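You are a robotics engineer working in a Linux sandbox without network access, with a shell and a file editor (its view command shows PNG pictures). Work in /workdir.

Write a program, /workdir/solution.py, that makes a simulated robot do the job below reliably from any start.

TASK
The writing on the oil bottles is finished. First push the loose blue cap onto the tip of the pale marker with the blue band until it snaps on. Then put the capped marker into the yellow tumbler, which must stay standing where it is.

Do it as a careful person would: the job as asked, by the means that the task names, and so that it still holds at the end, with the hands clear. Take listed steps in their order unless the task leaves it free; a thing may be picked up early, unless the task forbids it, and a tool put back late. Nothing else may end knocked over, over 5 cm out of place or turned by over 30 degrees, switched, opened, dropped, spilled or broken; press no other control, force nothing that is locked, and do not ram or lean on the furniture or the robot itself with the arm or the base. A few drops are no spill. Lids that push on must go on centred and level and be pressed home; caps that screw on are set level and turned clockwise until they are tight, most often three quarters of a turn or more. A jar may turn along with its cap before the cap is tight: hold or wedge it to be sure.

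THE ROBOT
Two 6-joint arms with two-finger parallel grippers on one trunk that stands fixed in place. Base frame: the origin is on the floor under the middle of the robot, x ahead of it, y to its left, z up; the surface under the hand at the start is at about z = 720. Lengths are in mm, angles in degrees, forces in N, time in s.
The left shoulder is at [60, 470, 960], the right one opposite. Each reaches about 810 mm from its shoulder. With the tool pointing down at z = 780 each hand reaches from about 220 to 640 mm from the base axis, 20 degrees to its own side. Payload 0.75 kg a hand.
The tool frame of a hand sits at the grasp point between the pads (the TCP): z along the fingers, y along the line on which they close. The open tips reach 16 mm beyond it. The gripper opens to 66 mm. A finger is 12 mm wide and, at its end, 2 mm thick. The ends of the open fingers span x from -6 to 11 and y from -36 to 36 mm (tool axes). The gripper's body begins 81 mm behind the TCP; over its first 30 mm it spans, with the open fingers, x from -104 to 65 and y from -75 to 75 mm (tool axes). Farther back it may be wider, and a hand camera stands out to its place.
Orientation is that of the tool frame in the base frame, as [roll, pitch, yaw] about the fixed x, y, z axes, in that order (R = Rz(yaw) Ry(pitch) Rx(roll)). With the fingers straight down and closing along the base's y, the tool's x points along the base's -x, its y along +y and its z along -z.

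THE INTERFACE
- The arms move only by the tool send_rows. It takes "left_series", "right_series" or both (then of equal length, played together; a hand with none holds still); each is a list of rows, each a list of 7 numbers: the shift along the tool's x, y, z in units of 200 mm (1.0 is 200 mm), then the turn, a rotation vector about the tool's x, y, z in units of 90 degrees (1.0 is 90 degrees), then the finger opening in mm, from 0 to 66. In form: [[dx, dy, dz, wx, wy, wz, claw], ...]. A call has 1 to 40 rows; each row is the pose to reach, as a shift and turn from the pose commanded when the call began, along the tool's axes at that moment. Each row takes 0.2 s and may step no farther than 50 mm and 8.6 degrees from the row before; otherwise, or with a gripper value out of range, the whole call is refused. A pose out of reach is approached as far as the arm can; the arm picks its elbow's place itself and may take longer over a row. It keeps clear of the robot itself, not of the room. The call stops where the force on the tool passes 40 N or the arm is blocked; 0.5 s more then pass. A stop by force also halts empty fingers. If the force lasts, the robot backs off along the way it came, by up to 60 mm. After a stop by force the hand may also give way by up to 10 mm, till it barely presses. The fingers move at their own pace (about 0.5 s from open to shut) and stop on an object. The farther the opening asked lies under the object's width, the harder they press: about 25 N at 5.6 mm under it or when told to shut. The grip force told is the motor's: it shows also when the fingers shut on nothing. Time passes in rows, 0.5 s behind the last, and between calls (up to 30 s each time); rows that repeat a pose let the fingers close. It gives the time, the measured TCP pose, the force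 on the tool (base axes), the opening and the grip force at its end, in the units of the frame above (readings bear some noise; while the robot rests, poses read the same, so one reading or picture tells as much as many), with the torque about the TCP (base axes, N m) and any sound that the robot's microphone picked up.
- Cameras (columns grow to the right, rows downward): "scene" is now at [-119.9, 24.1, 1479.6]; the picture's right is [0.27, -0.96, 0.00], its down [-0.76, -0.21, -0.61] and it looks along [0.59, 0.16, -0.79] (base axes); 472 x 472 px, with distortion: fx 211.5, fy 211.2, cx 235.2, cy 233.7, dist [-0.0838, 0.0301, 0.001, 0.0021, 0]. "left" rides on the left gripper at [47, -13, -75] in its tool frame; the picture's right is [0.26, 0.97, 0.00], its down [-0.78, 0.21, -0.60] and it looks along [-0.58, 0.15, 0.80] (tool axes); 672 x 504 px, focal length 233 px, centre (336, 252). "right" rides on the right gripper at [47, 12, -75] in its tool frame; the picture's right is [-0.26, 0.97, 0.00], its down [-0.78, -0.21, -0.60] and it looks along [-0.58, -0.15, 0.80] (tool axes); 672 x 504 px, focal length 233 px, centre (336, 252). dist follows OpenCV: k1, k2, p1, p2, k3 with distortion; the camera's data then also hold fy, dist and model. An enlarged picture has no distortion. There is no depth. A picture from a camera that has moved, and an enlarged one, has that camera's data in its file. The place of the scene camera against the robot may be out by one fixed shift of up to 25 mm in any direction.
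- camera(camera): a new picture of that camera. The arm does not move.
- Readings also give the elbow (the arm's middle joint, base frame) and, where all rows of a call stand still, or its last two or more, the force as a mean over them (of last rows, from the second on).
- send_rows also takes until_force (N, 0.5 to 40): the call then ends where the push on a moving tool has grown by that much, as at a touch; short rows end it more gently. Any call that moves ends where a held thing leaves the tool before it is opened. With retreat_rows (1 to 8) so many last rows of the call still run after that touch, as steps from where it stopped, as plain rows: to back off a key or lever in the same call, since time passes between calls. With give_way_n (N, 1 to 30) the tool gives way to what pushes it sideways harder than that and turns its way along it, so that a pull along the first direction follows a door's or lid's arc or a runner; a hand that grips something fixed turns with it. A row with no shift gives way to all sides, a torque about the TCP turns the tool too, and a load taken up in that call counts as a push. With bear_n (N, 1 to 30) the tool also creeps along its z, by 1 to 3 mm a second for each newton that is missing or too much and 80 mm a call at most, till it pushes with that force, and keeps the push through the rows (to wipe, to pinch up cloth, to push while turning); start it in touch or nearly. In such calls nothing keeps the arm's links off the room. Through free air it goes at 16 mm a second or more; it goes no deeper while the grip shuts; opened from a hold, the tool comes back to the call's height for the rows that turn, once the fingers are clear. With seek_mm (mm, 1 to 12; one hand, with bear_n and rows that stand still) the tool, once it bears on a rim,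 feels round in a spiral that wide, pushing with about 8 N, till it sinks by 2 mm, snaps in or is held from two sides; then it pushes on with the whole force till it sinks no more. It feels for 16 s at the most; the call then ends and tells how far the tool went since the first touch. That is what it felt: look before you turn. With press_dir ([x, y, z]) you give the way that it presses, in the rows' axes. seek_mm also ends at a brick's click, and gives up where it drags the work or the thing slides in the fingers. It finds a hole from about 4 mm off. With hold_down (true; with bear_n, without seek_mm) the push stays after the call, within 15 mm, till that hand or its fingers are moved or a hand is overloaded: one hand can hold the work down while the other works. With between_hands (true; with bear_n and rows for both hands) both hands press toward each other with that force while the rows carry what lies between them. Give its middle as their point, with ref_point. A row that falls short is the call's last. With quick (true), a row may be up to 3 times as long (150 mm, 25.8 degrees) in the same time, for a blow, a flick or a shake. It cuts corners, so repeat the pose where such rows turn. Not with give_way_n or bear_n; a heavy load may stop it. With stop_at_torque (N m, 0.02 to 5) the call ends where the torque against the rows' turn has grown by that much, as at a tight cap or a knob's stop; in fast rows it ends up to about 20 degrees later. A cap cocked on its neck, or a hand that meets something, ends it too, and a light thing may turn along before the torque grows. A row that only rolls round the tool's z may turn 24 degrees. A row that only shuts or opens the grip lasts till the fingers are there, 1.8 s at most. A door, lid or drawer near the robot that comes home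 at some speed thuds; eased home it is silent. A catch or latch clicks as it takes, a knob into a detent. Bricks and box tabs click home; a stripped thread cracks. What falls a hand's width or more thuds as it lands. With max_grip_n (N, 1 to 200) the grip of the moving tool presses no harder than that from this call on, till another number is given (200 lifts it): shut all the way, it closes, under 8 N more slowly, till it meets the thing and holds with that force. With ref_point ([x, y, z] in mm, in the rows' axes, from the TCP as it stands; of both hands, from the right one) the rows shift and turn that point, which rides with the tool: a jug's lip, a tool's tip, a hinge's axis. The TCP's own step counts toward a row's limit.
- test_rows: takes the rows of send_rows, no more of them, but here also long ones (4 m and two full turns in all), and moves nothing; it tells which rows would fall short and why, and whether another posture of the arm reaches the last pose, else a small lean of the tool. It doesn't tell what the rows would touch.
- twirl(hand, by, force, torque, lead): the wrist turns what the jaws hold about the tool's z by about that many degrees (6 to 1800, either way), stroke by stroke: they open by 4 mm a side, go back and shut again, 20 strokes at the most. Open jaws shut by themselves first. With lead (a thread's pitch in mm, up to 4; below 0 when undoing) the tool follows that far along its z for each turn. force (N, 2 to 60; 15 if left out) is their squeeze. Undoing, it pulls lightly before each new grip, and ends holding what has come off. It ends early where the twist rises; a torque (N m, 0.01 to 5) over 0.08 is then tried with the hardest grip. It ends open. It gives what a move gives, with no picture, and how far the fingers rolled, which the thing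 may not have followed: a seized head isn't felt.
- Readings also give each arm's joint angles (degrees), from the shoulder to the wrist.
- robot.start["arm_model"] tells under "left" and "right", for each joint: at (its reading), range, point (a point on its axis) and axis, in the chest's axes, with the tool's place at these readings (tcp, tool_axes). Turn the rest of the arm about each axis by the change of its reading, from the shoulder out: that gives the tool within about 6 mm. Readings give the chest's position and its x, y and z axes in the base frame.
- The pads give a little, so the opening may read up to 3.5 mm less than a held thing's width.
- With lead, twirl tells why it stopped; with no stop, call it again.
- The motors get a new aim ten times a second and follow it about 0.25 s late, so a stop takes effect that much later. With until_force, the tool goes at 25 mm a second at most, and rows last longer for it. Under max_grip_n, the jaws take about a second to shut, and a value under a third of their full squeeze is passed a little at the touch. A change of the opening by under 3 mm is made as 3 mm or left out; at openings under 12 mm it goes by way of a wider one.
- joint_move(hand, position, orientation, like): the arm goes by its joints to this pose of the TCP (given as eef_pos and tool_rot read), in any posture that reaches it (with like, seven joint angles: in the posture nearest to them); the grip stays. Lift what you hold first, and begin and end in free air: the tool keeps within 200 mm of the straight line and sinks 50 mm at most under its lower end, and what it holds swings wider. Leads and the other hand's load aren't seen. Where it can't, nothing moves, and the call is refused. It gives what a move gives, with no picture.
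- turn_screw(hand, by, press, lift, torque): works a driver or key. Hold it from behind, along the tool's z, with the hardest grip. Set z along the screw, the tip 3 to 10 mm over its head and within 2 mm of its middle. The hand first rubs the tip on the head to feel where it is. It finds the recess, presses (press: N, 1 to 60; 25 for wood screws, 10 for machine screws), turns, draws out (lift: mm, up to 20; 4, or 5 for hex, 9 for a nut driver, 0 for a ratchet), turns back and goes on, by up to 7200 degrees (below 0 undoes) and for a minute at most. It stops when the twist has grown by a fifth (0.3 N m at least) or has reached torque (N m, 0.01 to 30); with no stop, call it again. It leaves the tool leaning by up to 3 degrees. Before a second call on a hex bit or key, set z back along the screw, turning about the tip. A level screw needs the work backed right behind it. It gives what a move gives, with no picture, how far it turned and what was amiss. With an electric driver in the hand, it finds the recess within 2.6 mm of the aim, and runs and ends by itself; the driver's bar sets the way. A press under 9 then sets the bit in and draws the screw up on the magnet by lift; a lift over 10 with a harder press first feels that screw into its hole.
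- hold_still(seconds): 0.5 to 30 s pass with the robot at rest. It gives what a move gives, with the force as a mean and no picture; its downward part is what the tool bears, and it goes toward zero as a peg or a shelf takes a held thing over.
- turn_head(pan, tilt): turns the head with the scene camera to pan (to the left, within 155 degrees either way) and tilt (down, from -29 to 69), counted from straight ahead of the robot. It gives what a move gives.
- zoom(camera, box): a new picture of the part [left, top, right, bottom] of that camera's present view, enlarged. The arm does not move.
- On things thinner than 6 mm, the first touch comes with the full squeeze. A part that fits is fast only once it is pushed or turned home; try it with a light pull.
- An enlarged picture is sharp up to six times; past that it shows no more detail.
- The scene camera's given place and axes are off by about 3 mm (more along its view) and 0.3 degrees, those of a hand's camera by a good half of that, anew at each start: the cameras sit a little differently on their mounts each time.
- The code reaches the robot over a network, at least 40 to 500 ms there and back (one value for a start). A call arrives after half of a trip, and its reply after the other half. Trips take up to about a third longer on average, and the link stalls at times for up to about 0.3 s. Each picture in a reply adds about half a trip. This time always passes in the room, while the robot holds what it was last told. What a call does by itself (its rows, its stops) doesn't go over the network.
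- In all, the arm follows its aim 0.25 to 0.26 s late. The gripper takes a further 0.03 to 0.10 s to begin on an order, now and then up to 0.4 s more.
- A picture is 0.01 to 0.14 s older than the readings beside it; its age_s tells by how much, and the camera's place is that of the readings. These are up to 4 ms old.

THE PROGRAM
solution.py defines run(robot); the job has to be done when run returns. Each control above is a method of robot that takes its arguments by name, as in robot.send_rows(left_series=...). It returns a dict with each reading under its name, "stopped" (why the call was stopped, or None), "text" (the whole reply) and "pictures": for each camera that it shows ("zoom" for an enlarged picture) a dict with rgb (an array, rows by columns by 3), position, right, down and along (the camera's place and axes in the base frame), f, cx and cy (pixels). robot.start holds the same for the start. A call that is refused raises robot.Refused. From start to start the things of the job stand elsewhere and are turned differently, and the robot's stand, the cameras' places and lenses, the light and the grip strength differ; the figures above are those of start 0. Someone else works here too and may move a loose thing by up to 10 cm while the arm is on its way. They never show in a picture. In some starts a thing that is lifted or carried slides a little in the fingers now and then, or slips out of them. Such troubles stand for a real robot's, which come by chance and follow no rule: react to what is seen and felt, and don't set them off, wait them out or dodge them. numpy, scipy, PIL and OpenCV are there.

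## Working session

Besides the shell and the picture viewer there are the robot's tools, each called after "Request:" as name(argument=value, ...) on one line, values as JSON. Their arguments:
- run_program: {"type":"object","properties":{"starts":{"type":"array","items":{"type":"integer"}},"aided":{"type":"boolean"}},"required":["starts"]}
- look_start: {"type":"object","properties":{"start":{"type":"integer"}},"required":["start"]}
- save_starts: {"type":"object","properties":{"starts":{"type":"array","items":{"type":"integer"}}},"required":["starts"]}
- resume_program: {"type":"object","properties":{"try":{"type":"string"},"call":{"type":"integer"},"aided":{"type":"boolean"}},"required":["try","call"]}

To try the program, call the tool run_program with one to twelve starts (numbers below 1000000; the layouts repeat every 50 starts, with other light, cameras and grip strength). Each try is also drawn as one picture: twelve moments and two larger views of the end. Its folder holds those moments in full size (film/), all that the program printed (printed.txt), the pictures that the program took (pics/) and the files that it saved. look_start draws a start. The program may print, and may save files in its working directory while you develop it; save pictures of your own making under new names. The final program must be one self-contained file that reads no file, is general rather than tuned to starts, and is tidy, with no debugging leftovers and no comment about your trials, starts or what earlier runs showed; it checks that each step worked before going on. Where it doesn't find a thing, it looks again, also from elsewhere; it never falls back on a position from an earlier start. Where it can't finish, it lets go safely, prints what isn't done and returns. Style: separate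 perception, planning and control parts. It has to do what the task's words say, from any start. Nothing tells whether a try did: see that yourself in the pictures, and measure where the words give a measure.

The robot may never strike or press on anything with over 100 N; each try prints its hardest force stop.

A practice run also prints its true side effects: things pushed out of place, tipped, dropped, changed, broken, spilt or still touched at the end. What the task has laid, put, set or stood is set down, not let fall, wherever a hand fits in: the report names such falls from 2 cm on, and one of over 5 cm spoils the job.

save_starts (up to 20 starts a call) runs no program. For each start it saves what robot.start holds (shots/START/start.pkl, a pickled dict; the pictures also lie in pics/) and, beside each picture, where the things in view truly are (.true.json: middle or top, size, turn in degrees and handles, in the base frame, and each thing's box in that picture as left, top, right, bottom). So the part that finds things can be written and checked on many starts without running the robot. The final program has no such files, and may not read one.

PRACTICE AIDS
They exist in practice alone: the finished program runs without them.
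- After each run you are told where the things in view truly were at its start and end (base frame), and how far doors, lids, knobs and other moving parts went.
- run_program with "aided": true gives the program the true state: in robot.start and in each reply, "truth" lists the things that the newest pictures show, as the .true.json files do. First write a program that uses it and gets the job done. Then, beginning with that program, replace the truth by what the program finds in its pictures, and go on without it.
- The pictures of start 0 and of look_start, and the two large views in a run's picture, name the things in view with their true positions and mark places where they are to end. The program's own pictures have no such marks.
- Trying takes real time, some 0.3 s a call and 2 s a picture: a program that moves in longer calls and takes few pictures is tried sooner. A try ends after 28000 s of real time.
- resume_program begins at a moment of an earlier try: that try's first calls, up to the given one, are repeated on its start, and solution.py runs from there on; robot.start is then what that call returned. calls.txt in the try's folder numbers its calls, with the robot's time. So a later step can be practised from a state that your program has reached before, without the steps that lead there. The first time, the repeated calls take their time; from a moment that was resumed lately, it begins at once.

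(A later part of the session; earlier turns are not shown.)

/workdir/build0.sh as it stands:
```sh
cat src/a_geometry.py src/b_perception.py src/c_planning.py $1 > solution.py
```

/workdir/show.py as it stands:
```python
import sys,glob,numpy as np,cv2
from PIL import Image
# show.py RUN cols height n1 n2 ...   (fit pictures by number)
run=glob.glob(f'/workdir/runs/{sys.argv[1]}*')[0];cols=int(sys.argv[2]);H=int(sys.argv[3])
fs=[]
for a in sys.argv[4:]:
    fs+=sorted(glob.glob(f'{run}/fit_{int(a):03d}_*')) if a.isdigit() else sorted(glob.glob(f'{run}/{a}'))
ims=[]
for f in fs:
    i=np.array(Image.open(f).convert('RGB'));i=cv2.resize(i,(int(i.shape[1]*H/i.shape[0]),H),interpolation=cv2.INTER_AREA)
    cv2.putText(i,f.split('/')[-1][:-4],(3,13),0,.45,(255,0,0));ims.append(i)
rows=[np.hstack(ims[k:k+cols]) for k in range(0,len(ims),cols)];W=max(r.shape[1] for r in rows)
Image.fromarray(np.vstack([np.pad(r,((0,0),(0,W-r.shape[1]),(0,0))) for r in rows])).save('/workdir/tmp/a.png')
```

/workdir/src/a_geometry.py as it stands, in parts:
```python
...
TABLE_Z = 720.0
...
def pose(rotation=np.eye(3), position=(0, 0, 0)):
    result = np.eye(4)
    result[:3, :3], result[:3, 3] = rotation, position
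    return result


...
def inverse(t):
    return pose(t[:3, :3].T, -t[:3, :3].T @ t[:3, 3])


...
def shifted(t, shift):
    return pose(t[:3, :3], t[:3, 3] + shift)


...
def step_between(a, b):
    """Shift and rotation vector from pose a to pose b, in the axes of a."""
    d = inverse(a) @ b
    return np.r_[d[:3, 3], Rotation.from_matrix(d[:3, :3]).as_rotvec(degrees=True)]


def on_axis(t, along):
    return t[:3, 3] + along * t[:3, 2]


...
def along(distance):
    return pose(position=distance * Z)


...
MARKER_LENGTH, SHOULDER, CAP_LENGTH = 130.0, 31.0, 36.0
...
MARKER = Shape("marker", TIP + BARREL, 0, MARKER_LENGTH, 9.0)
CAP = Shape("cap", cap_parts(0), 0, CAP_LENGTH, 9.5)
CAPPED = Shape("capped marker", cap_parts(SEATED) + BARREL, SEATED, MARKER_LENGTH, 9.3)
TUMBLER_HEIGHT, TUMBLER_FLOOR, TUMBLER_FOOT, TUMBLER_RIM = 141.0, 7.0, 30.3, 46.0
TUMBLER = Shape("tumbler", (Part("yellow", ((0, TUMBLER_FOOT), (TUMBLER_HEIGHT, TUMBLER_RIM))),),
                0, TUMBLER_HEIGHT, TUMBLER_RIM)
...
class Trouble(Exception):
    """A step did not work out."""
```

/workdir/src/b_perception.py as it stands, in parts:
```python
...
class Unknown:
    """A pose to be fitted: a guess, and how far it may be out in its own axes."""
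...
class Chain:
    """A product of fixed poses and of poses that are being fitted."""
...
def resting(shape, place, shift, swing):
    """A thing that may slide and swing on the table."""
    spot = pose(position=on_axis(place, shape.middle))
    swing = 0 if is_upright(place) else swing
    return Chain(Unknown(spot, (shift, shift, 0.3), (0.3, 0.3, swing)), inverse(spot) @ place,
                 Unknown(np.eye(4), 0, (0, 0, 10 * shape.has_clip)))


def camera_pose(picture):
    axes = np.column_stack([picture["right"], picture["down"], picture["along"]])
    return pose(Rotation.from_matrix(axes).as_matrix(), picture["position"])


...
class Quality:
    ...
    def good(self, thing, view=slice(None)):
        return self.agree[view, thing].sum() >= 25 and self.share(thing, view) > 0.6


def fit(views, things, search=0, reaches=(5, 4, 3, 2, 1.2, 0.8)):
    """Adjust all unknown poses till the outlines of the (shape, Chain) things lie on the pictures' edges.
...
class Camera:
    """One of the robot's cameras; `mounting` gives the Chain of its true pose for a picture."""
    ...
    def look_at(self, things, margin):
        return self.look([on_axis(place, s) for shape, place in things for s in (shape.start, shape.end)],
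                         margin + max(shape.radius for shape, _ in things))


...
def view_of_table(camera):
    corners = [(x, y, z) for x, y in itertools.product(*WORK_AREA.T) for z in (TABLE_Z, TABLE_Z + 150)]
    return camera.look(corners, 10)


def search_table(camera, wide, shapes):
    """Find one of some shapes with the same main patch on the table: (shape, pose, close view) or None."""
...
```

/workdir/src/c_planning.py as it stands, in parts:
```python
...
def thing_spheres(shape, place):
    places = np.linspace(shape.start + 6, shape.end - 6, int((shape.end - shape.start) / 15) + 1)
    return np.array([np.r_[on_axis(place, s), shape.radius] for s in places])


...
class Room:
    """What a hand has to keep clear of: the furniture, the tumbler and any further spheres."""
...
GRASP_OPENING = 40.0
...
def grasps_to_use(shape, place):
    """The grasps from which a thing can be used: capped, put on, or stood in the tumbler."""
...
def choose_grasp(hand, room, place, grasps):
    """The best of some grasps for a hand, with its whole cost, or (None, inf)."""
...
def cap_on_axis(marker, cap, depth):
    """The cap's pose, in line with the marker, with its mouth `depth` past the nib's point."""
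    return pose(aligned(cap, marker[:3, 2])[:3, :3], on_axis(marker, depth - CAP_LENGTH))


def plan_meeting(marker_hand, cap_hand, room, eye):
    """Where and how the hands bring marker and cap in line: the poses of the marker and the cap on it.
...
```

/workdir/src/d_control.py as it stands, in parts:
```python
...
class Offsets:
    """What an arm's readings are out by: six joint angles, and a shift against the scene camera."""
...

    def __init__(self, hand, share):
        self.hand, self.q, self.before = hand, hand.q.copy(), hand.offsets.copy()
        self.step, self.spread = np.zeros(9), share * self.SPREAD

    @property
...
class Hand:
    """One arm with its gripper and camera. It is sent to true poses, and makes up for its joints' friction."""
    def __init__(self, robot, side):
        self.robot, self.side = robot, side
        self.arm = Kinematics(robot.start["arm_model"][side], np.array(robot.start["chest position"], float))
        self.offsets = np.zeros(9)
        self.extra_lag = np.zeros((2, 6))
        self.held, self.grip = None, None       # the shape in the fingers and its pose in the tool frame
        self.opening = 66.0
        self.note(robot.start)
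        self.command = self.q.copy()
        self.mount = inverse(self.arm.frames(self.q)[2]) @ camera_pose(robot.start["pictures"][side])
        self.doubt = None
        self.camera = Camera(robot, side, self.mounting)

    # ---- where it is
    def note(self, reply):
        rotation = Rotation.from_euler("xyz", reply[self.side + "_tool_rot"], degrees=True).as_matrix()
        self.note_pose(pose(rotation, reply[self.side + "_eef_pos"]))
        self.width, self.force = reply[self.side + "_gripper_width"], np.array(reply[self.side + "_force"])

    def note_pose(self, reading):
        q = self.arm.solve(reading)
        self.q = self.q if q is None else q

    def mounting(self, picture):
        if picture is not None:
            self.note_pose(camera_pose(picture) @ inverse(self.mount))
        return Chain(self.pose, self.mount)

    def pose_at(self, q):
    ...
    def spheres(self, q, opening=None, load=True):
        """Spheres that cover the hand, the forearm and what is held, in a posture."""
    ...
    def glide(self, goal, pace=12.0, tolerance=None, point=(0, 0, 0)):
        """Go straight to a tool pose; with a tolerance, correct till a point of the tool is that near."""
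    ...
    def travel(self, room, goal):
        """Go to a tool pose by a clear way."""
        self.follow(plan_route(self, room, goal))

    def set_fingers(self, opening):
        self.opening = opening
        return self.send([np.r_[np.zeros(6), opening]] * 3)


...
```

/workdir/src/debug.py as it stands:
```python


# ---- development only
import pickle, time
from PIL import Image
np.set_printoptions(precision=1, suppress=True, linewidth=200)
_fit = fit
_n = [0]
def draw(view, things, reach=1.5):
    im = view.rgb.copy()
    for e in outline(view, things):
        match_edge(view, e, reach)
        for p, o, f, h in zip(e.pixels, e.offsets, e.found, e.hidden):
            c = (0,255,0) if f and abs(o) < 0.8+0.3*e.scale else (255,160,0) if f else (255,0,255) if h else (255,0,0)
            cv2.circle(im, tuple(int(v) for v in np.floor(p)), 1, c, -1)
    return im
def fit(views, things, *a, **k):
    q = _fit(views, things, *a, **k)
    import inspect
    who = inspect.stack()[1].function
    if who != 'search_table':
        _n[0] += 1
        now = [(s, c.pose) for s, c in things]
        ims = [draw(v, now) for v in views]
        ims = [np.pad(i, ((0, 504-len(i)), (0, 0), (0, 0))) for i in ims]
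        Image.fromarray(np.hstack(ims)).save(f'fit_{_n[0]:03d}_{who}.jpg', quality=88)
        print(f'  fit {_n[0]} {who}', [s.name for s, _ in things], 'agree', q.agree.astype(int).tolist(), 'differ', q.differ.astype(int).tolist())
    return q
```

View /workdir/start0/pics/000_scene.png

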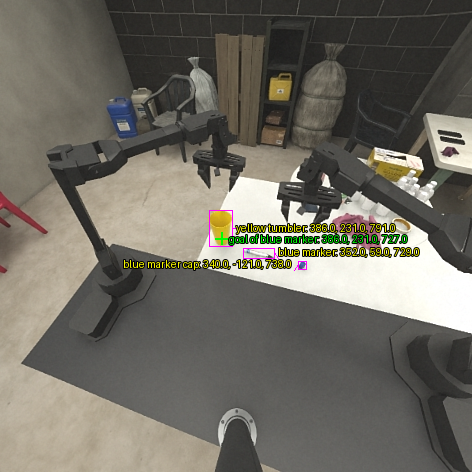

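```bash
cd /workdir && cat tmp/e7.py; ls runs runs/006*; cat runs/006*/printed.txt | head -50; cat shots/0/pics/*scene.true.json | head -80; nproc
```

```text
exec(open('/workdir/dev.py').read())
import time
class Fake: pass
for s in range(20):
    r=Fake();r.start=pickle.load(open(f'/workdir/shots/{s}/start.pkl','rb'))
    T={o['name']:np.array(o['centre']) for o in json.load(open(f'/workdir/shots/{s}/pics/000_scene.true.json'))['things']}
    L,R=Hand(r,'left'),Hand(r,'right')
    room=Room(standing(TUMBLER,T['yellow tumbler']))
    mk=lying(MARKER,T['blue marker'],88);cap=pose_along(T['blue marker cap']+[0,0,18],-Z,-Y)
    t=time.time()
    g,c=choose_grasp(L,room,mk,grasps_to_use(MARKER,mk));g2,c2=choose_grasp(R,room,cap,grasps_to_use(CAP,cap))
    if g is None: print(s,'none');continue
    tool=mk@g.tool
    print(s,(T['yellow tumbler']-T['blue marker'])[:2],'mk %.1f'%c,'s=%.0f'%g.tool[2,3],'z',tool[:3,2],'x',tool[:3,0].round(1),'clear %.0f'%room.side_gap(L.spheres(L.posture_for(tool),40)),'cap %.1f'%c2,(cap@g2.tool)[:3,0].round(1),end=' ')
    L.q=L.posture_for(tool);R.q=R.posture_for(cap@g2.tool);L.held,L.grip,R.held,R.grip=MARKER,inverse(g.tool),CAP,inverse(g2.tool);L.width=R.width=18
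    m,k=plan_meeting(L,R,room,r.start['pictures']['scene']['position'])
    print('meet',m[:3,3],m[:3,2],L.posture_for(m@inverse(L.grip)).round(),R.posture_for(k@inverse(R.grip)).round(),'%.1fs'%(time.time()-t))
runs:
002_start1
003_start0
004_start0
005_start10
005_start14
005_start2
006_start10
006_start2

runs/006_start10:
calls.txt
film
film.png
log.pkl
pics
printed.txt
solution.py

runs/006_start2:
calls.txt
film
film.png
log.pkl
pics
printed.txt
solution.py
jm None [53.98 46.58 61.52 -0.   71.89 53.98] [-0.01  0.16  1.11 -0.06  0.18  0.1 ] 1.5 [53.9, 46.8, 0.0, 62.6, 0.0, 72.1, 53.9]
jm None [ 40.84  33.17 118.41 123.    62.66  23.91] [ 0.17  2.31 -0.06 -0.19  0.03 -0.13] 33.2 [41.0, 35.5, 0.0, 118.3, 122.8, 62.7, 23.8]
jm None [53.97 46.63 61.49 -0.   71.88 53.97] [ 0.16  0.42 -0.21  0.03  0.43  0.04] 1.6 [54.1, 47.0, 0.0, 61.3, 0.1, 72.4, 53.9]
jm None [ 40.83  33.23 118.38 123.    62.68  23.89] [ 0.18  2.3  -0.18 -0.18  0.04 -0.11] 32.0 [41.0, 35.5, 0.0, 118.3, 122.8, 62.8, 23.7]
{"time_s": 0.0, "things": [{"name": "blue marker", "centre": [352.0, 59.0, 729.0], "size": [18.0, 18.0, 130.0], "yaw": -2.0, "tilt": 90, "foot_top_z": [717.0, 741.0], "box": [243, 248, 274, 258]}, {"name": "yellow tumbler", "centre": [386.0, 231.0, 791.0], "size": [92.0, 92.0, 141.0], "yaw": 48.0, "tilt": 0, "foot_top_z": [720.0, 861.0], "box": [209, 210, 232, 246]}, {"name": "blue marker cap", "centre": [340.0, -121.0, 738.0], "size": [22.0, 19.0, 36.0], "yaw": -90.0, "tilt": 0, "foot_top_z": [720.0, 756.0], "box": [298, 261, 306, 269]}]}2
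```

```bash
cd /workdir && python - <<'EOF'
import re
p='src/d_control.py';s=open(p).read()
s=s.replace('''    def __init__(self, hand, share):
        self.hand, self.q, self.before = hand, hand.q.copy(), hand.offsets.copy()
        self.step, self.spread = np.zeros(9), share * self.SPREAD
''','''    def __init__(self, hand):
        self.hand, self.q, self.before = hand, hand.q.copy(), hand.offsets.copy()
        self.step, self.spread = np.zeros(9), hand.unsure * self.SPREAD
''')
s=s.replace('''        self.doubt = None
        self.camera = Camera(robot, side, self.mounting)
''','''        self.unsure, self.doubt = 1.0, None     # the share of the usual offsets still unknown; their next fit
        self.camera = Camera(robot, side, self.mounting)
        self.note(robot.joint_move(hand=side, position=list(robot.start[side + "_eef_pos"]),
                                   orientation=list(robot.start[side + "_tool_rot"])))
''')
s=s.replace('''        if picture is not None:
            self.note_pose(camera_pose(picture) @ inverse(self.mount))
        return Chain(self.pose, self.mount)
''','''        if picture is None:
            return Chain(self.pose, self.mount)
        self.note_pose(camera_pose(picture) @ inverse(self.mount))
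        self.doubt = Offsets(self)
        return Chain(self.doubt, self.mount)

    def believe(self):
        """Take over the offsets fitted to the last picture."""
        self.offsets, self.unsure = self.doubt.values, 0.3

    @property
    def load(self):
        """The pose of the held thing."""
        return self.pose @ self.grip
''')
open(p,'w').write(s)
p='src/b_perception.py';s=open(p).read()
s=s.replace('''def camera_pose(picture):''','''def gripped(shape, grip, shift, tilt):
    """A thing that may slide and swivel between the pads, in the tool frame."""
    pads = pose(position=8 * Z)
    return Chain(Unknown(pads, (shift, min(shift, 1.5), shift), (min(tilt, 3), tilt, min(tilt, 3))),
                 inverse(pads) @ grip, Unknown(np.eye(4), 0, (0, 0, 10 * shape.has_clip)))


def camera_pose(picture):''')
s+='''

class Table:
    """What rests where on the table, as the scene camera sees it."""

    def __init__(self, robot):
        self.height = Unknown(np.eye(4))        # by how much the camera is higher than it is said to be
        self.camera = Camera(robot, "scene", self.mounting)
        self.places = {}

    def mounting(self, picture):
        return Chain(self.height, camera_pose(picture or self.camera.whole))

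    def search(self, *kinds):
        """Look over the whole table for kinds of things, each a tuple of shapes; gives the close views."""
        wide, views = view_of_table(self.camera), []
        for shapes in kinds:
            for shape in shapes:
                self.places.pop(shape, None)
            found = search_table(self.camera, wide, shapes)
            if found:
                self.places[found[0]] = found[1]
                views.append(found[2])
        return views

    def gauge(self, views):
        """Find the camera's height from the things' sizes."""
        self.height.spread[2] = 15
        things = [(shape, resting(shape, place, 20, 3)) for shape, place in self.places.items()]
        quality = fit(views, things, reaches=(3, 3, 2, 2, 1.2, 1.2, 0.8))
        self.height.spread[2] = 0
        if all(quality.good(n) for n in range(len(things))):
            self.places = {shape: chain.pose for shape, chain in things}
        else:
            self.height.step[2] = 0

    def confirm(self, shape):
        """Look at a thing again; tells whether it is seen about where it was."""
        place = self.places[shape]
        chain = resting(shape, place, 10, 5)
        quality = fit([self.camera.look_at([(shape, place)], 20)], [(shape, chain)], search=10)
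        if quality.good(0):
            self.places[shape] = chain.pose
        return quality.good(0)
'''
open(p,'w').write(s)
EOF
cat > src/e_task.py <<'EOF'


# ======================================================================================
# The job
# ======================================================================================

SAFE_Z = TABLE_Z + TUMBLER_HEIGHT + 50


class Job:
    def __init__(self, robot):
        self.robot, self.table = robot, Table(robot)
        self.left, self.right = Hand(robot, "left"), Hand(robot, "right")

    def other(self, hand):
        return self.right if hand is self.left else self.left

    def room(self, hand, *aside):
        """The room as it is for a hand: with the other hand, and the things that it isn't after."""
        other = self.other(hand)
        things = [thing_spheres(shape, place) for shape, place in self.table.places.items()
                  if shape not in aside + (TUMBLER,)]
        return Room(self.table.places[TUMBLER], np.vstack([other.spheres(other.q)] + things))

    def sight(self, hand, shapes, search):
        """Set a hand's offsets right by things on the table, as its camera sees them."""
        things = [(shape, self.table.places[shape]) for shape in shapes]
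        view = hand.camera.look_at(things, search)
        chains = [(shape, resting(shape, place, 1.5, 1)) for shape, place in things]
        quality = fit([view], chains, search=search)
        if not quality.good(0):
            raise Trouble(f"the {hand.side} hand doesn't see the {shapes[0].name}")
        hand.believe()
        self.table.places[shapes[0]] = chains[0][1].pose
        print('  offsets', hand.side, hand.offsets)

    def check_grip(self, hand):
        view = hand.camera.look_at([(hand.held, hand.load)], 10)
        view.camera = Chain(hand.pose, hand.mount)
        chain = gripped(hand.held, hand.grip, 4, 8)
        quality = fit([view], [(hand.held, Chain(hand.pose, chain))], search=8)
        print('  grip', hand.side, step_between(hand.grip, chain.pose), chain.pose[:3, 3], chain.pose[:3, 2] * 57.3)
        hand.grip = chain.pose

    def pick(self, hand, shape):
        place = self.table.places[shape]
        room = self.room(hand, shape)
        grasp, _ = choose_grasp(hand, room, place, grasps_to_use(shape, place))
        near = grasp.tool @ along(-35)
        high = shifted(place @ near, (SAFE_Z + 16 - (place @ near)[2, 3]) * Z)
        hand.opening = GRASP_OPENING
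        hand.travel(room, high)
        self.sight(hand, [shape] + [s for s in self.table.places if s is not shape], 45)
        hand.travel(room, shifted(place @ near, 10 * Z))
        self.sight(hand, [shape], 12)
        hand.glide(self.table.places[shape] @ grasp.tool @ along(-12), tolerance=1.0)
        self.sight(hand, [shape], 6)
        place = self.table.places[shape]
        hand.glide(place @ grasp.tool, pace=6, tolerance=1.0)
        print('  at', step_between(place @ grasp.tool, hand.pose), hand.force)
        reply = hand.set_fingers(0)
        print(reply['text'])
        hand.held, hand.grip = shape, inverse(hand.pose) @ place
        del self.table.places[shape]
        self.check_grip(hand)
        hand.glide(shifted(place @ near, 25 * Z))
        self.check_grip(hand)

    def watch_joint(self, search):
        """Fit both hands and what they hold to the pictures of all three cameras."""
        hands = self.left, self.right
        things = [(hand.held, hand.load) for hand in hands]
        views = [camera.look_at(things, search + 5) for camera in (self.left.camera, self.right.camera, self.table.camera)]
        grips = [gripped(hand.held, hand.grip, 1.5, 2) for hand in hands]
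        chains = [(hand.held, Chain(hand.doubt, grip)) for hand, grip in zip(hands, grips)]
        quality = fit(views, chains, search=search)
        for hand, grip in zip(hands, grips):
            hand.believe()
            print('  ', hand.side, 'grip step', step_between(hand.grip, grip.pose), 'offsets', hand.offsets)
            hand.grip = grip.pose
        rel = inverse(self.left.load) @ self.right.load
        print('  mouth', on_axis(rel, CAP_LENGTH), 'tilt', rel[:2, 2] * 57.3)

    def line_up(self):
        left, right = self.left, self.right
        marker, cap = plan_meeting(left, right, Room(self.table.places[TUMBLER]), self.table.camera.whole["position"])
        left.travel(self.room(left), marker @ inverse(left.grip))
        right.travel(self.room(right), cap_on_axis(marker, cap, -40) @ inverse(right.grip))
        for search, depth in ((20, -15), (6, -2), (0, 10)):
            self.watch_joint(search)
            right.glide(cap_on_axis(left.load, right.load, depth) @ inverse(right.grip), pace=6, tolerance=0.8,
                        point=on_axis(right.grip, CAP_LENGTH))
        self.watch_joint(0)


def run(robot):
    job = Job(robot)
    job.table.gauge(job.table.search((TUMBLER,), (MARKER, CAPPED), (CAP,)))
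    print('height', job.table.height.step[2], {s.name: on_axis(p, s.middle) for s, p in job.table.places.items()})
    job.pick(job.left, MARKER)
    job.pick(job.right, CAP)
    job.line_up()
    left, right = job.left, job.right
    for depth in (20, 26, 30, 33, 36, 39, 42, 45):
        try:
            right.glide(cap_on_axis(left.load, right.load, depth) @ inverse(right.grip), pace=3)
        except Stopped as e:
            print('stopped', e)
        r = robot.hold_still(seconds=0.5)
        print(depth, r['left_force'], r['right_force'], [l for l in r['text'].split('\n') if 'sound' in l.lower() or 'click' in l.lower()])
        job.watch_joint(0)
EOF
cat > build.sh <<'EOF'
# build.sh [debug files...]
cd /workdir; cat src/a_geometry.py src/b_perception.py src/c_planning.py src/d_control.py src/e_task.py "$@" > solution.py; python -m py_compile solution.py
EOF
bash build.sh src/debug.py
```

```text
(no output)
```

Request:
run_program(starts=[0])

```text
start 0: the program ran to its end; ended at 138 s after 109 calls; force stops 0; side effects: marker is still touched; marker/cap is still touched; picture: runs/007_start0/film.png
truly, at the start (base frame, mm): blue marker middle [352.0, 59.0, 729.0], turned -2.0 degrees; yellow tumbler middle [386.0, 231.0, 791.0], turned 48.0 degrees; blue marker cap middle [340.0, -121.0, 738.0], turned -90.0 degrees
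truly, at the end (base frame, mm): blue marker middle [374.0, 156.0, 886.0], turned 0.0 degrees; yellow tumbler middle [386.0, 231.0, 791.0], turned 48.0 degrees; blue marker cap middle [376.0, 99.0, 880.0], turned 8.0 degrees
truly, parts that move: near sanitiser bottle press disc turns from 0 (shut) to 22 (open) degrees: 14 at the start, 14 to 14 on the way, 14 at the end
  8.4  6.  -1. ]
  mouth [ 3.1  0.5 25.1] tilt [-2.  0.]
30 [-1.8, 3.5, 1.0] [-5.2, -9.1, 6.8] []
  fit 18 watch_joint ['marker', 'cap'] agree [[111, 24], [0, 76], [50, 58]] differ [[11, 29], [11, 13], [5, 19]]
   left grip step [-1.3 -0.   0.2  0.   0.8  0. ] offsets [ 0.4 -0.2 -0.5  2.  -0.1  1.6  8.9 -2.1  1.5]
   right grip step [-0.1 -0.  -0.1 -0.   0.1 -0.2] offsets [-0.1  0.  -0.4 -1.9 -0.6  0.1  8.4  5.7 -1. ]
  mouth [ 3.9  0.7 25. ] tilt [-1.   0.3]
33 [-1.8, 7.5, -0.5] [-7.1, -13.8, 8.5] []
  fit 19 watch_joint ['marker', 'cap'] agree [[108, 22], [0, 81], [45, 60]] differ [[13, 24], [7, 10], [7, 16]]
   left grip step [-2.5  0.4  0.1  0.3  2.3 -0.1] offsets [ 0.3 -0.2 -0.5  2.1 -0.1  1.8  8.8 -2.3  1.4]
   right grip step [-0.1 -0.  -0.1  0.1  0.   0. ] offsets [-0.1  0.  -0.4 -1.9 -0.6  0.1  8.3  5.8 -1. ]
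  mouth [ 4.   0.3 25.2] tilt [-2.7  0.8]
36 [-0.5, 10.6, -0.5] [-9.1, -20.0, 9.2] []
  fit 20 watch_joint ['marker', 'cap'] agree [[108, 17], [0, 78], [50, 69]] differ [[22, 25], [2, 10], [4, 6]]
   left grip step [-0.5 -0.7 -0.5 -0.3  0.9 -0.1] offsets [ 0.4 -0.2 -0.5  2.2 -0.   1.9  9.1 -1.9  1.7]
   right grip step [ 0.1  0.  -0.1  0.1 -0.5 -1. ] offsets [-0.1  0.1 -0.4 -1.9 -0.6  0.1  8.6  5.6 -1.2]
  mouth [-0.   1.7 24.8] tilt [-1.2  0.3]
39 [0.1, 14.6, -0.8] [-9.5, -25.3, 9.1] []
  fit 21 watch_joint ['marker', 'cap'] agree [[96, 23], [16, 83], [49, 69]] differ [[40, 29], [7, 9], [5, 6]]
   left grip step [ 0.2 -0.2 -0.6 -0.   0.4 -0. ] offsets [ 0.4 -0.3 -0.6  2.1 -0.   1.9  9.3 -1.5  2. ]
   right grip step [ 0.2  0.1 -0.6  0.6 -2.2 -0.5] offsets [-0.1  0.1 -0.4 -1.9 -0.7  0.   9.   5.8 -1.4]
  mouth [-4.5  3.  25.9] tilt [ 0.6 -0.1]
42 [1.4, 17.8, -0.2] [-11.7, -29.4, 8.1] []
  fit 22 watch_joint ['marker', 'cap'] agree [[31, 5], [6, 85], [43, 71]] differ [[91, 12], [6, 11], [11, 3]]
   left grip step [-0.5  0.8 -0.7  1.   0.8  0. ] offsets [ 0.5 -0.2 -0.4  2.9  0.3  2.1  8.8  1.7  2. ]
   right grip step [ 0.2 -0.  -0.4  0.  -1.8  0.4] offsets [-0.1  0.1 -0.4 -1.9 -0.5  0.   9.   5.8 -1.4]
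  mouth [-0.5  1.3 25.6] tilt [-1.1  0.2]
45 [2.0, 18.4, -1.1] [-13.8, -30.0, 7.8] []
  fit 23 watch_joint ['marker', 'cap'] agree [[0, 19], [13, 78], [13, 25]] differ [[101, 12], [11, 9], [90, 6]]
   left grip step [ 2.4  1.1 -0.1  0.8 -1.6 -0. ] offsets [ 0.5 -0.3 -0.6  2.4  0.2  2.   9.   1.2  2.3]
   right grip step [ 0.2 -0.1 -0.3 -0.4 -1.4  0.2] offsets [-0.1  0.1 -0.4 -1.8 -0.7  0.1  9.5  6.3 -1.6]
  mouth [-6.6  3.2 42.3] tilt [2.1 0.5]
```

```bash
cd /workdir; head -c 7000 runs/007_start0/printed.txt; python show.py 007 3 300 1 2 3 4 5 6 7 8 9 10 11
```

```text
  fit 1 gauge ['tumbler', 'marker', 'cap'] agree [[189, 31, 0], [161, 92, 0], [0, 42, 68]] differ [[12, 16, 0], [14, 9, 0], [0, 3, 1]]
height -0.08785400372022445 {'tumbler': array([400.1, 228.7, 790.6]), 'marker': array([366.1,  56.7, 729. ]), 'cap': array([ 354. , -122.3,  738. ])}
  fit 2 sight ['marker', 'tumbler', 'cap'] agree [[94, 0, 43]] differ [[1, 0, 2]]
  offsets left [ 0.  -0.1 -0.2  1.3  0.5  0.6  2.3 -0.8  1.4]
  fit 3 sight ['marker'] agree [[148]] differ [[8]]
  offsets left [ 0.3 -0.1 -0.2  2.   0.3  0.2  5.1 -0.6  1.4]
  fit 4 sight ['marker'] agree [[133]] differ [[13]]
  offsets left [ 0.4 -0.1 -0.2  2.3  0.3  0.1  5.9 -0.5  1.4]
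  at [-1.2  1.  -1.8 -0.2 -0.1 -0.3] [-7.3 16.6 15.6]
clock: 28.5
left_eef_pos: [356.3, 55.1, 738.1]
left_tool_rot: [-178.9, 16.4, 90.4]
left_force: [-6.7, 13.4, 12.5]
left_mean force: [-6.61, 14.11, 13.39]
left_ft_torque: [0.0, -0.44, 0.04]
left_gripper_width: 16.3
left_gripper_force: 25.0
left_joint angles: [50.1, 43.6, 0.0, 89.9, 19.3, 36.0, -54.4]
left_elbow: [220.0, 277.9, 1135.9]
right_eef_pos: [286.0, -48.7, 1039.3]
right_tool_rot: [-178.5, -0.7, -180.0]
right_force: [-2.0, -1.7, -0.7]
right_mean force: [-1.59, -2.63, 0.67]
right_ft_torque: [-0.02, 0.03, 0.0]
right_gripper_width: 65.9
right_gripper_force: 0.1
right_joint angles: [61.8, 26.3, 0.0, 56.8, 0.0, 98.6, 61.8]
right_elbow: [148.1, -305.9, 1203.1]
left joints allow a turn about the tool's z of: [120.0, -230.0]
chest position: [0.0, 0.2, 960.0]
chest axes: [[1.0, 0.0, 0.0001], [0.0, 1.0, -0.0001], [-0.0001, 0.0001, 1.0]]
head pan, tilt: [15.5, 52.1]
  fit 5 check_grip ['marker'] agree [[138]] differ [[8]]
  grip left [ 0.7  6.9 -1.   1.2 -0.2 -1.5] [-63.3   3.4  28.3] [ 55.3  -0.6 -14.9]
  fit 6 check_grip ['marker'] agree [[138]] differ [[7]]
  grip left [-0.   0.2 -0.3 -0.  -0.3 -0.1] [-63.5   3.6  28.4] [ 55.4  -0.6 -14.6]
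  fit 7 sight ['cap', 'tumbler'] agree [[39, 0]] differ [[0, 0]]
  offsets right [-0.3 -0.1 -0.3 -1.4 -1.   0.2  4.4  0.   0.2]
  fit 8 sight ['cap'] agree [[101]] differ [[22]]
  offsets right [-0.3  0.1 -0.2 -1.4 -1.   0.2  5.6  1.6 -1.2]
  fit 9 sight ['cap'] agree [[103]] differ [[25]]
  offsets right [-0.3  0.1 -0.2 -1.3 -1.   0.2  5.7  1.6 -1.1]
  at [ 0.4  0.2  0.  -0.1 -0.1  0.1] [ 6.7  8.2 -6.5]
clock: 48.3
left_eef_pos: [354.4, 65.0, 800.0]
left_tool_rot: [-179.4, 16.4, 89.4]
left_force: [4.7, -5.5, -5.9]
left_mean force: [5.1, -6.48, -6.17]
left_ft_torque: [-0.12, -0.06, 0.06]
left_gripper_width: 16.3
left_gripper_force: 24.7
left_joint angles: [49.6, 34.6, 0.0, 92.7, 16.8, 41.8, -52.6]
left_elbow: [201.9, 303.2, 1172.9]
right_eef_pos: [342.0, -123.8, 754.3]
right_tool_rot: [-179.1, -0.3, 91.6]
right_force: [10.3, 13.0, -2.0]
right_mean force: [9.98, 12.2, -2.86]
right_ft_torque: [-0.26, 0.15, 0.06]
right_gripper_width: 18.6
right_gripper_force: 24.9
right_joint angles: [50.4, 37.7, 0.0, 95.9, 1.3, 46.7, 137.9]
right_elbow: [207.1, -292.1, 1161.1]
right joints allow a turn about the tool's z of: [30.0, -310.0]
chest position: [0.1, 0.1, 960.0]
chest axes: [[1.0, 0.0, 0.0], [0.0, 1.0, 0.0], [0.0, 0.0, 1.0]]
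head pan, tilt: [15.5, 52.1]
  fit 10 check_grip ['cap'] agree [[77]] differ [[14]]
  grip right [-0.6 -0.8  0.5  0.2 -0.5 -1.9] [ 0.3 -0.2 -2.4] [ 0.1 -0.2 57.3]
  fit 11 check_grip ['cap'] agree [[79]] differ [[13]]
  grip right [-0.8 -0.1 -0.9 -0.1  1.  -0.4] [ 1.2 -0.  -3.3] [-0.9 -0.3 57.3]
  fit 12 watch_joint ['marker', 'cap'] agree [[130, 4], [31, 73], [108, 73]] differ [[15, 12], [13, 20], [6, 10]]
   left grip step [ 6.  -0.4  0.8 -0.3 -5.2 -0. ] offsets [ 0.5 -0.2 -0.5  1.8 -0.2  0.1  8.6 -1.9  1.6]
   right grip step [0.1 0.  0.5 0.1 0.3 0.2] offsets [-0.1  0.  -0.3 -1.4 -0.9  0.2  6.8  4.8 -0.8]
  mouth [-11.8  -8.4 -32.5] tilt [ 6.  -0.4]
  fit 13 watch_joint ['marker', 'cap'] agree [[135, 17], [23, 69], [105, 64]] differ [[8, 18], [15, 17], [5, 16]]
   left grip step [ 0.9 -0.1 -0.3 -0.1 -1.  -0. ] offsets [ 0.4 -0.2 -0.5  1.9 -0.1  1.1  8.8 -1.7  1.7]
   right grip step [ 0.3 -0.1  0.4 -0.2 -0.5  0.6] offsets [-0.1  0.  -0.4 -1.7 -0.7  0.2  7.5  4.9 -0.9]
  mouth [ -2.6   2.3 -17.1] tilt [ 0.6 -1.8]
  fit 14 watch_joint ['marker', 'cap'] agree [[123, 33], [26, 65], [108, 72]] differ [[8, 16], [4, 15], [3, 8]]
   left grip step [-0.  -0.  -0.1 -0.  -0.1 -0. ] offsets [ 0.4 -0.2 -0.5  1.8 -0.1  1.5  8.8 -1.4  1.7]
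   right grip step [ 0.2  0.   0.2  0.1 -0.3 -0.4] offsets [-0.1  0.  -0.4 -2.  -0.6  0.1  8.3  4.9 -0.9]
  mouth [-0.9  1.3 -2.8] tilt [ 0.1 -1. ]
  fit 15 watch_joint ['marker', 'cap'] agree [[116, 32], [14, 71], [90, 54]] differ [[5, 24], [13, 8], [3, 17]]
   left grip step [-0.2 -0.3  0.  -0.1  0.1 -0. ] offsets [ 0.4 -0.2 -0.5  1.9 -0.1  1.4  8.9 -1.3  1.7]
   right grip step [ 0.1  0.   0.1  0.  -0.4 -0.5] offsets [-0.1  0.1 -0.4 -2.  -0.7  0.1  8.7  5.7 -1. ]
  mouth [1.6 1.4 8.7] tilt [ 0.1 -0. ]
20 [-2.7, 1.7, 1.7] [-6.3, -9.1, 5.3] []
  fit 16 watch_joint ['marker', 'cap'] agree [[113, 28], [0, 70], [69, 55]] differ [[6, 36], [7, 15], [3, 12]]
   left grip step [ 0.2 -0.3 -0.  -0.1 -0.1 -0. ] offsets [ 0.4 -0.2 -0.5  1.9 -0.1  1.5  8.9 -1.3  1.7]
   right grip step [0.  0.1 0.  0.1 0.1 0.1] offsets [-0.1  0.1 -0.4 -1.9 -0.7  0.1  8.6  6.1 -1. ]
  mouth [-0.1  0.8 19.4] tilt [ 0.2 -0. ]
26 [-2.2, 1.7, 1.3] [-8.6, -10.7, 3.9] []
  fit 17 watch_joint ['marker', 'cap'] agree [[108, 21], [0, 74], [50, 55]] differ [[13, 32], [11, 15], [4, 21]]
   left grip step [-3.2  0.4  0.5  0.2  2.   0. ] offsets [ 0.4 -0.2 -0.5  2.  -0.1  1.6  9.  -1.9  1.6]
   right grip step [-0.   0.  -0.  -0.   0.   0.1] offsets [-0.1  0.1 -0.4 -1.9 -0.6  0.1  8.4  6.  -1. ]
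  mouth [ 3.1  0.5 25.1] tilt [-2.  0.]
30 [-1.8, 3.5, 1.0] [-5.2, -9.1, 6.8] []
  fit 18 watch_joint ['marker', 'cap'] agree [[111, 24], [0, 76], [50, 58]] differ [[11, 29], [11, 13], [5, 19]]
   left grip step [-1.3 -0.   0.2  0.   0.8  0. ] offsets [ 0.4 -0.2 -0.5  2.  -0.1  1.6  8.9 -2.1  1.5]
   right grip step [-0.1 -0.  -0.1 -0.   0.1 -0.2] offsets [-0.1  0.  -0.4 -1.9 -0.6  0.1  8.4  5.7 -1. ]
  mouth [ 3.9  0.7 25. ] tilt [-1.   0.3]
33 [-1.8, 7.5, -0.5] [-7.1, -13.8, 8.5] []
  fit 19 watch_joint ['marker', 'cap'] agree [[108, 22], [0, 81], [45, 60]] differ [[13, 24], [7, 10], [7, 16]]
   left grip step [-2.5  0.4  0.1  0.3  2.3 -0.1] offsets [ 0.3 -0.2 -0.5  2.1 -0.1  1.8  8.8 -2.3  1.4]
   right grip step [-0.1 -0.  -0.1  0.1  0.   0. ] offsets [-0.1  0.  -0.4 -1.9 -0.6  0.1  8.3  5.8 -1. ]
  mouth [ 4.   0.3 25.2] tilt [-2.7  0.8]
36 [-0.5, 10.6, -0.5] [-9.1, -20.0, 9.2] []
  fit 20 watch_joint ['marker', 'cap'] agree [[108, 17], [0, 78], [50, 69]] differ [[22, 25], [2, 10], [4, 6]]
   left grip step [-0.5 -0.7 -0.5 -0.3  0.9 -0.1] offsets [ 0.4 -0.2 -0.5  2.2 -0.   1.9  9.1 -1.9  1.7]
   right grip step [ 0.1  0.  -0.1  0.1 -0.5 -1. ] offsets [-0.1  0.1 -0.4 -1.9 -0.6  0.1  8.6  5.6 -1.2]
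  mouth [-0.   1.7 24.8] tilt [-1.2  0.3]
39 [0.1, 14.6, -0.8] [-9.5, -25.3, 9.1] []
  fit 21 watch_joint ['marker', 'cap'] agree [[96, 23], [16, 83], [
```

View /workdir/runs/007_start0/film.png

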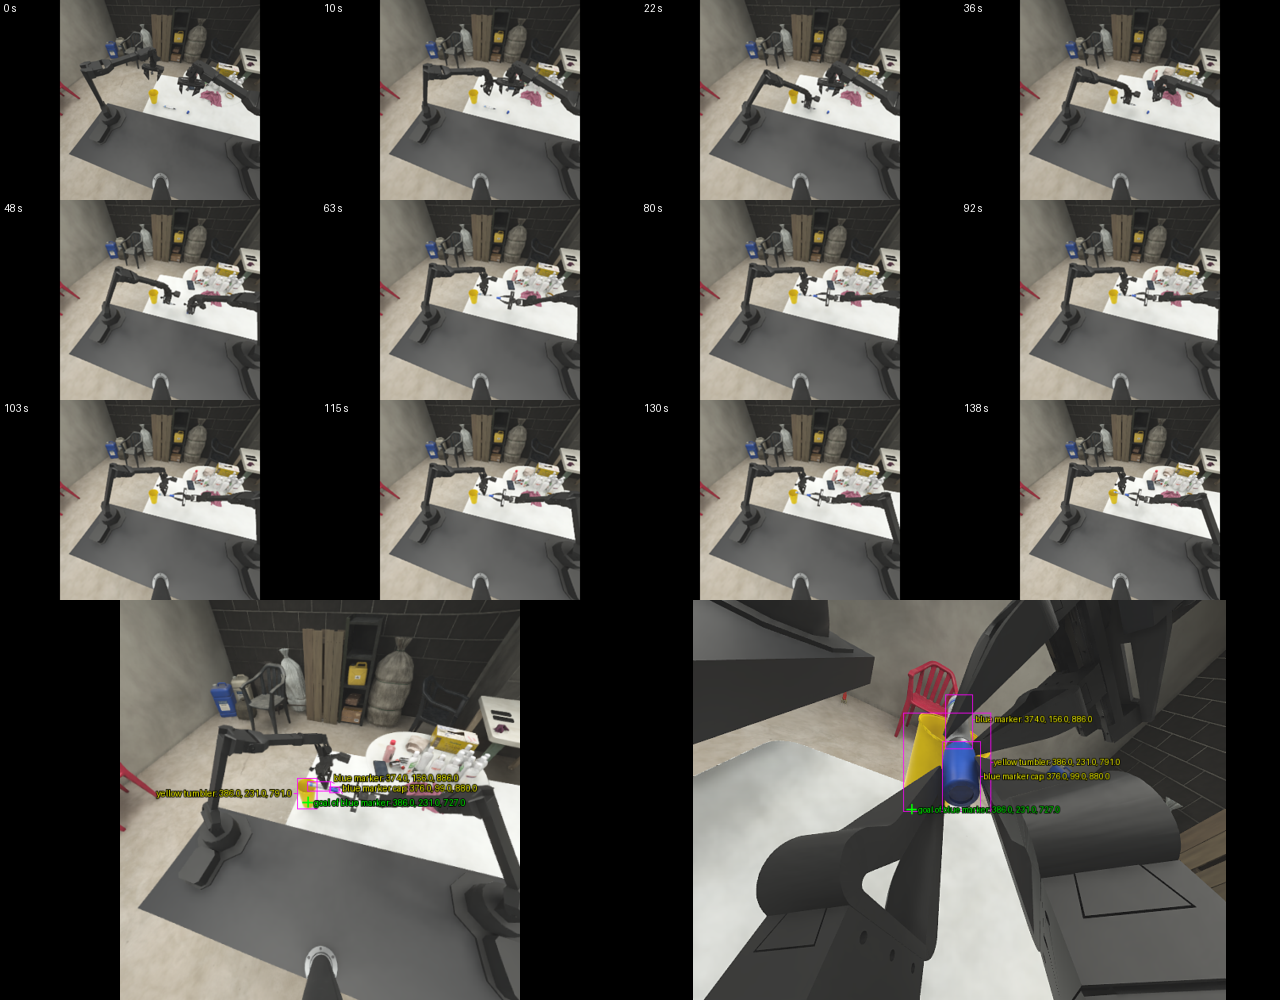

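View /workdir/tmp/a.png

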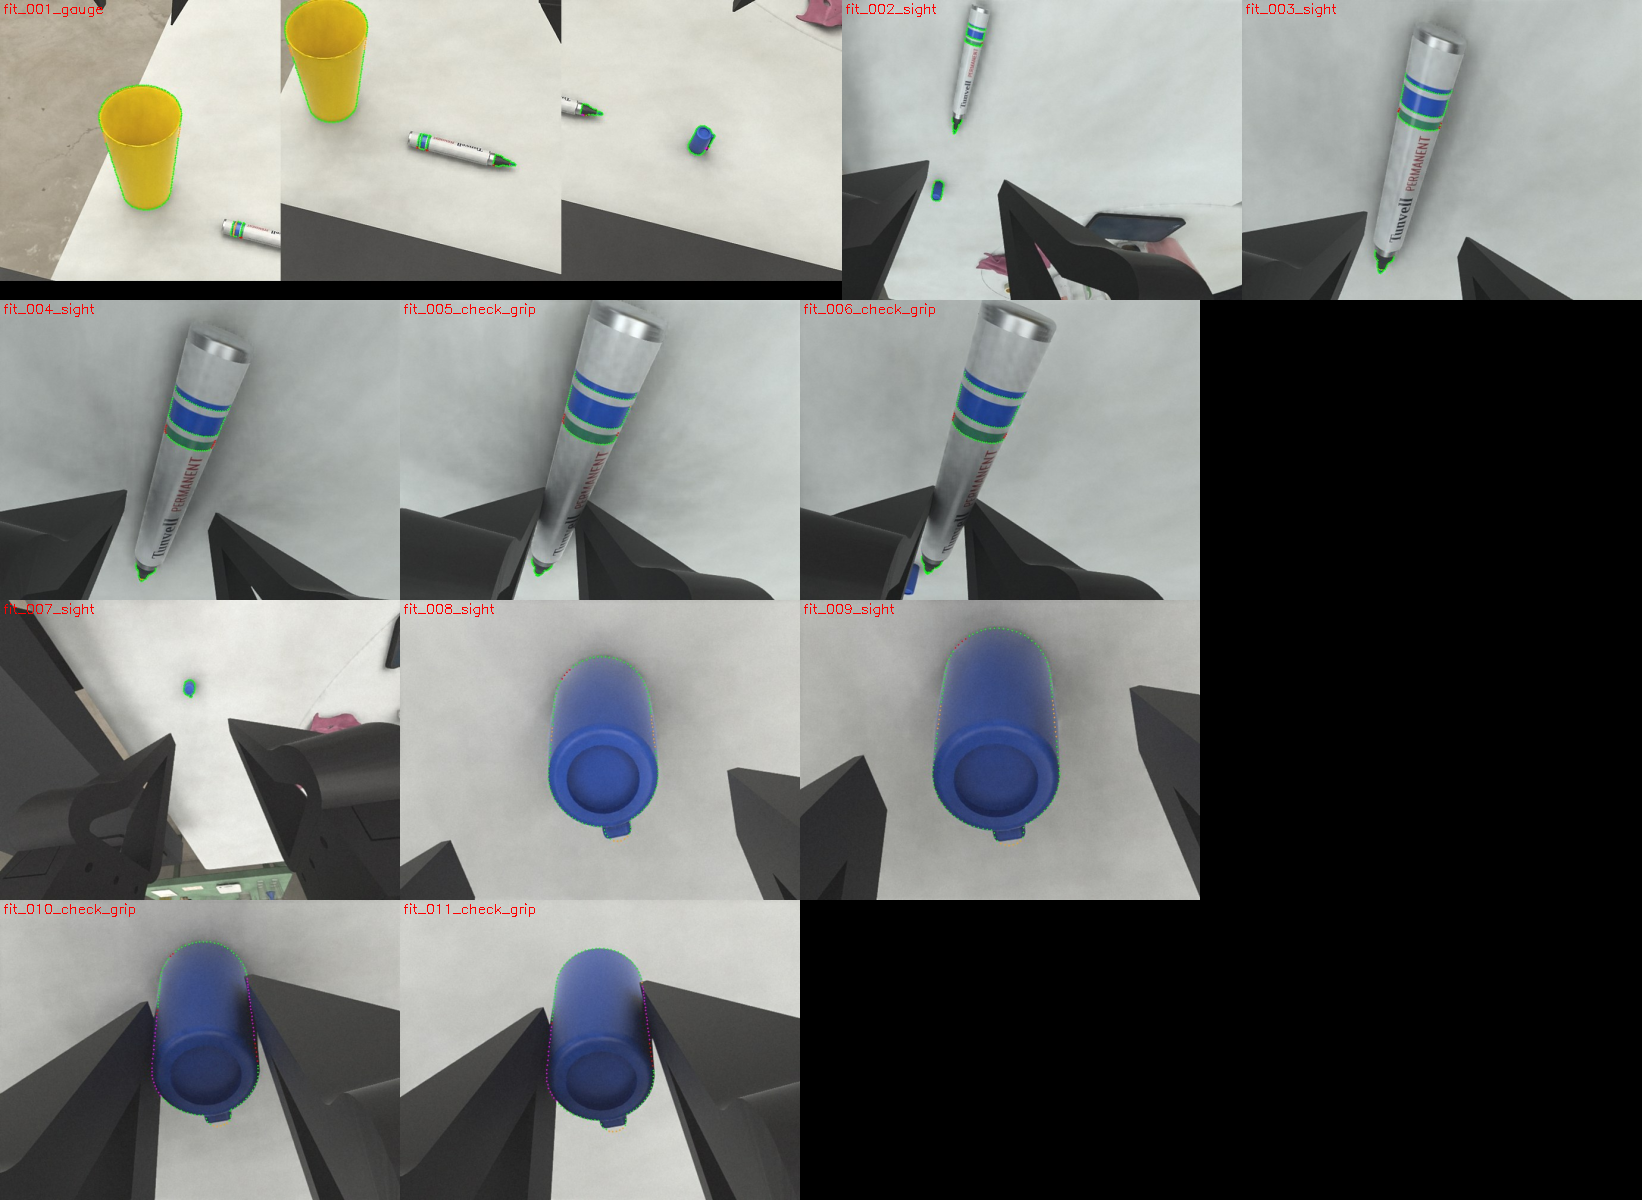

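```bash
cd /workdir && python show.py 007 1 400 12 15 17 19 21; cat runs/007_start0/calls.txt | tail -30
```

```text
80 106.0 s send_rows
81 107.5 s hold_still
82 107.9 s zoom
83 108.5 s zoom
84 109.1 s zoom
85 111.3 s send_rows
86 112.9 s hold_still
87 113.3 s zoom
88 113.9 s zoom
89 114.6 s zoom
90 117.0 s send_rows
91 118.4 s hold_still
92 118.9 s zoom
93 119.5 s zoom
94 120.3 s zoom
95 122.8 s send_rows
96 124.2 s hold_still
97 124.7 s zoom
98 125.3 s zoom
99 125.9 s zoom
100 128.6 s send_rows
101 129.9 s hold_still
102 130.5 s zoom
103 131.1 s zoom
104 131.7 s zoom
105 134.5 s send_rows
106 136.0 s hold_still
107 136.4 s zoom
108 137.1 s zoom
109 137.7 s zoom
```

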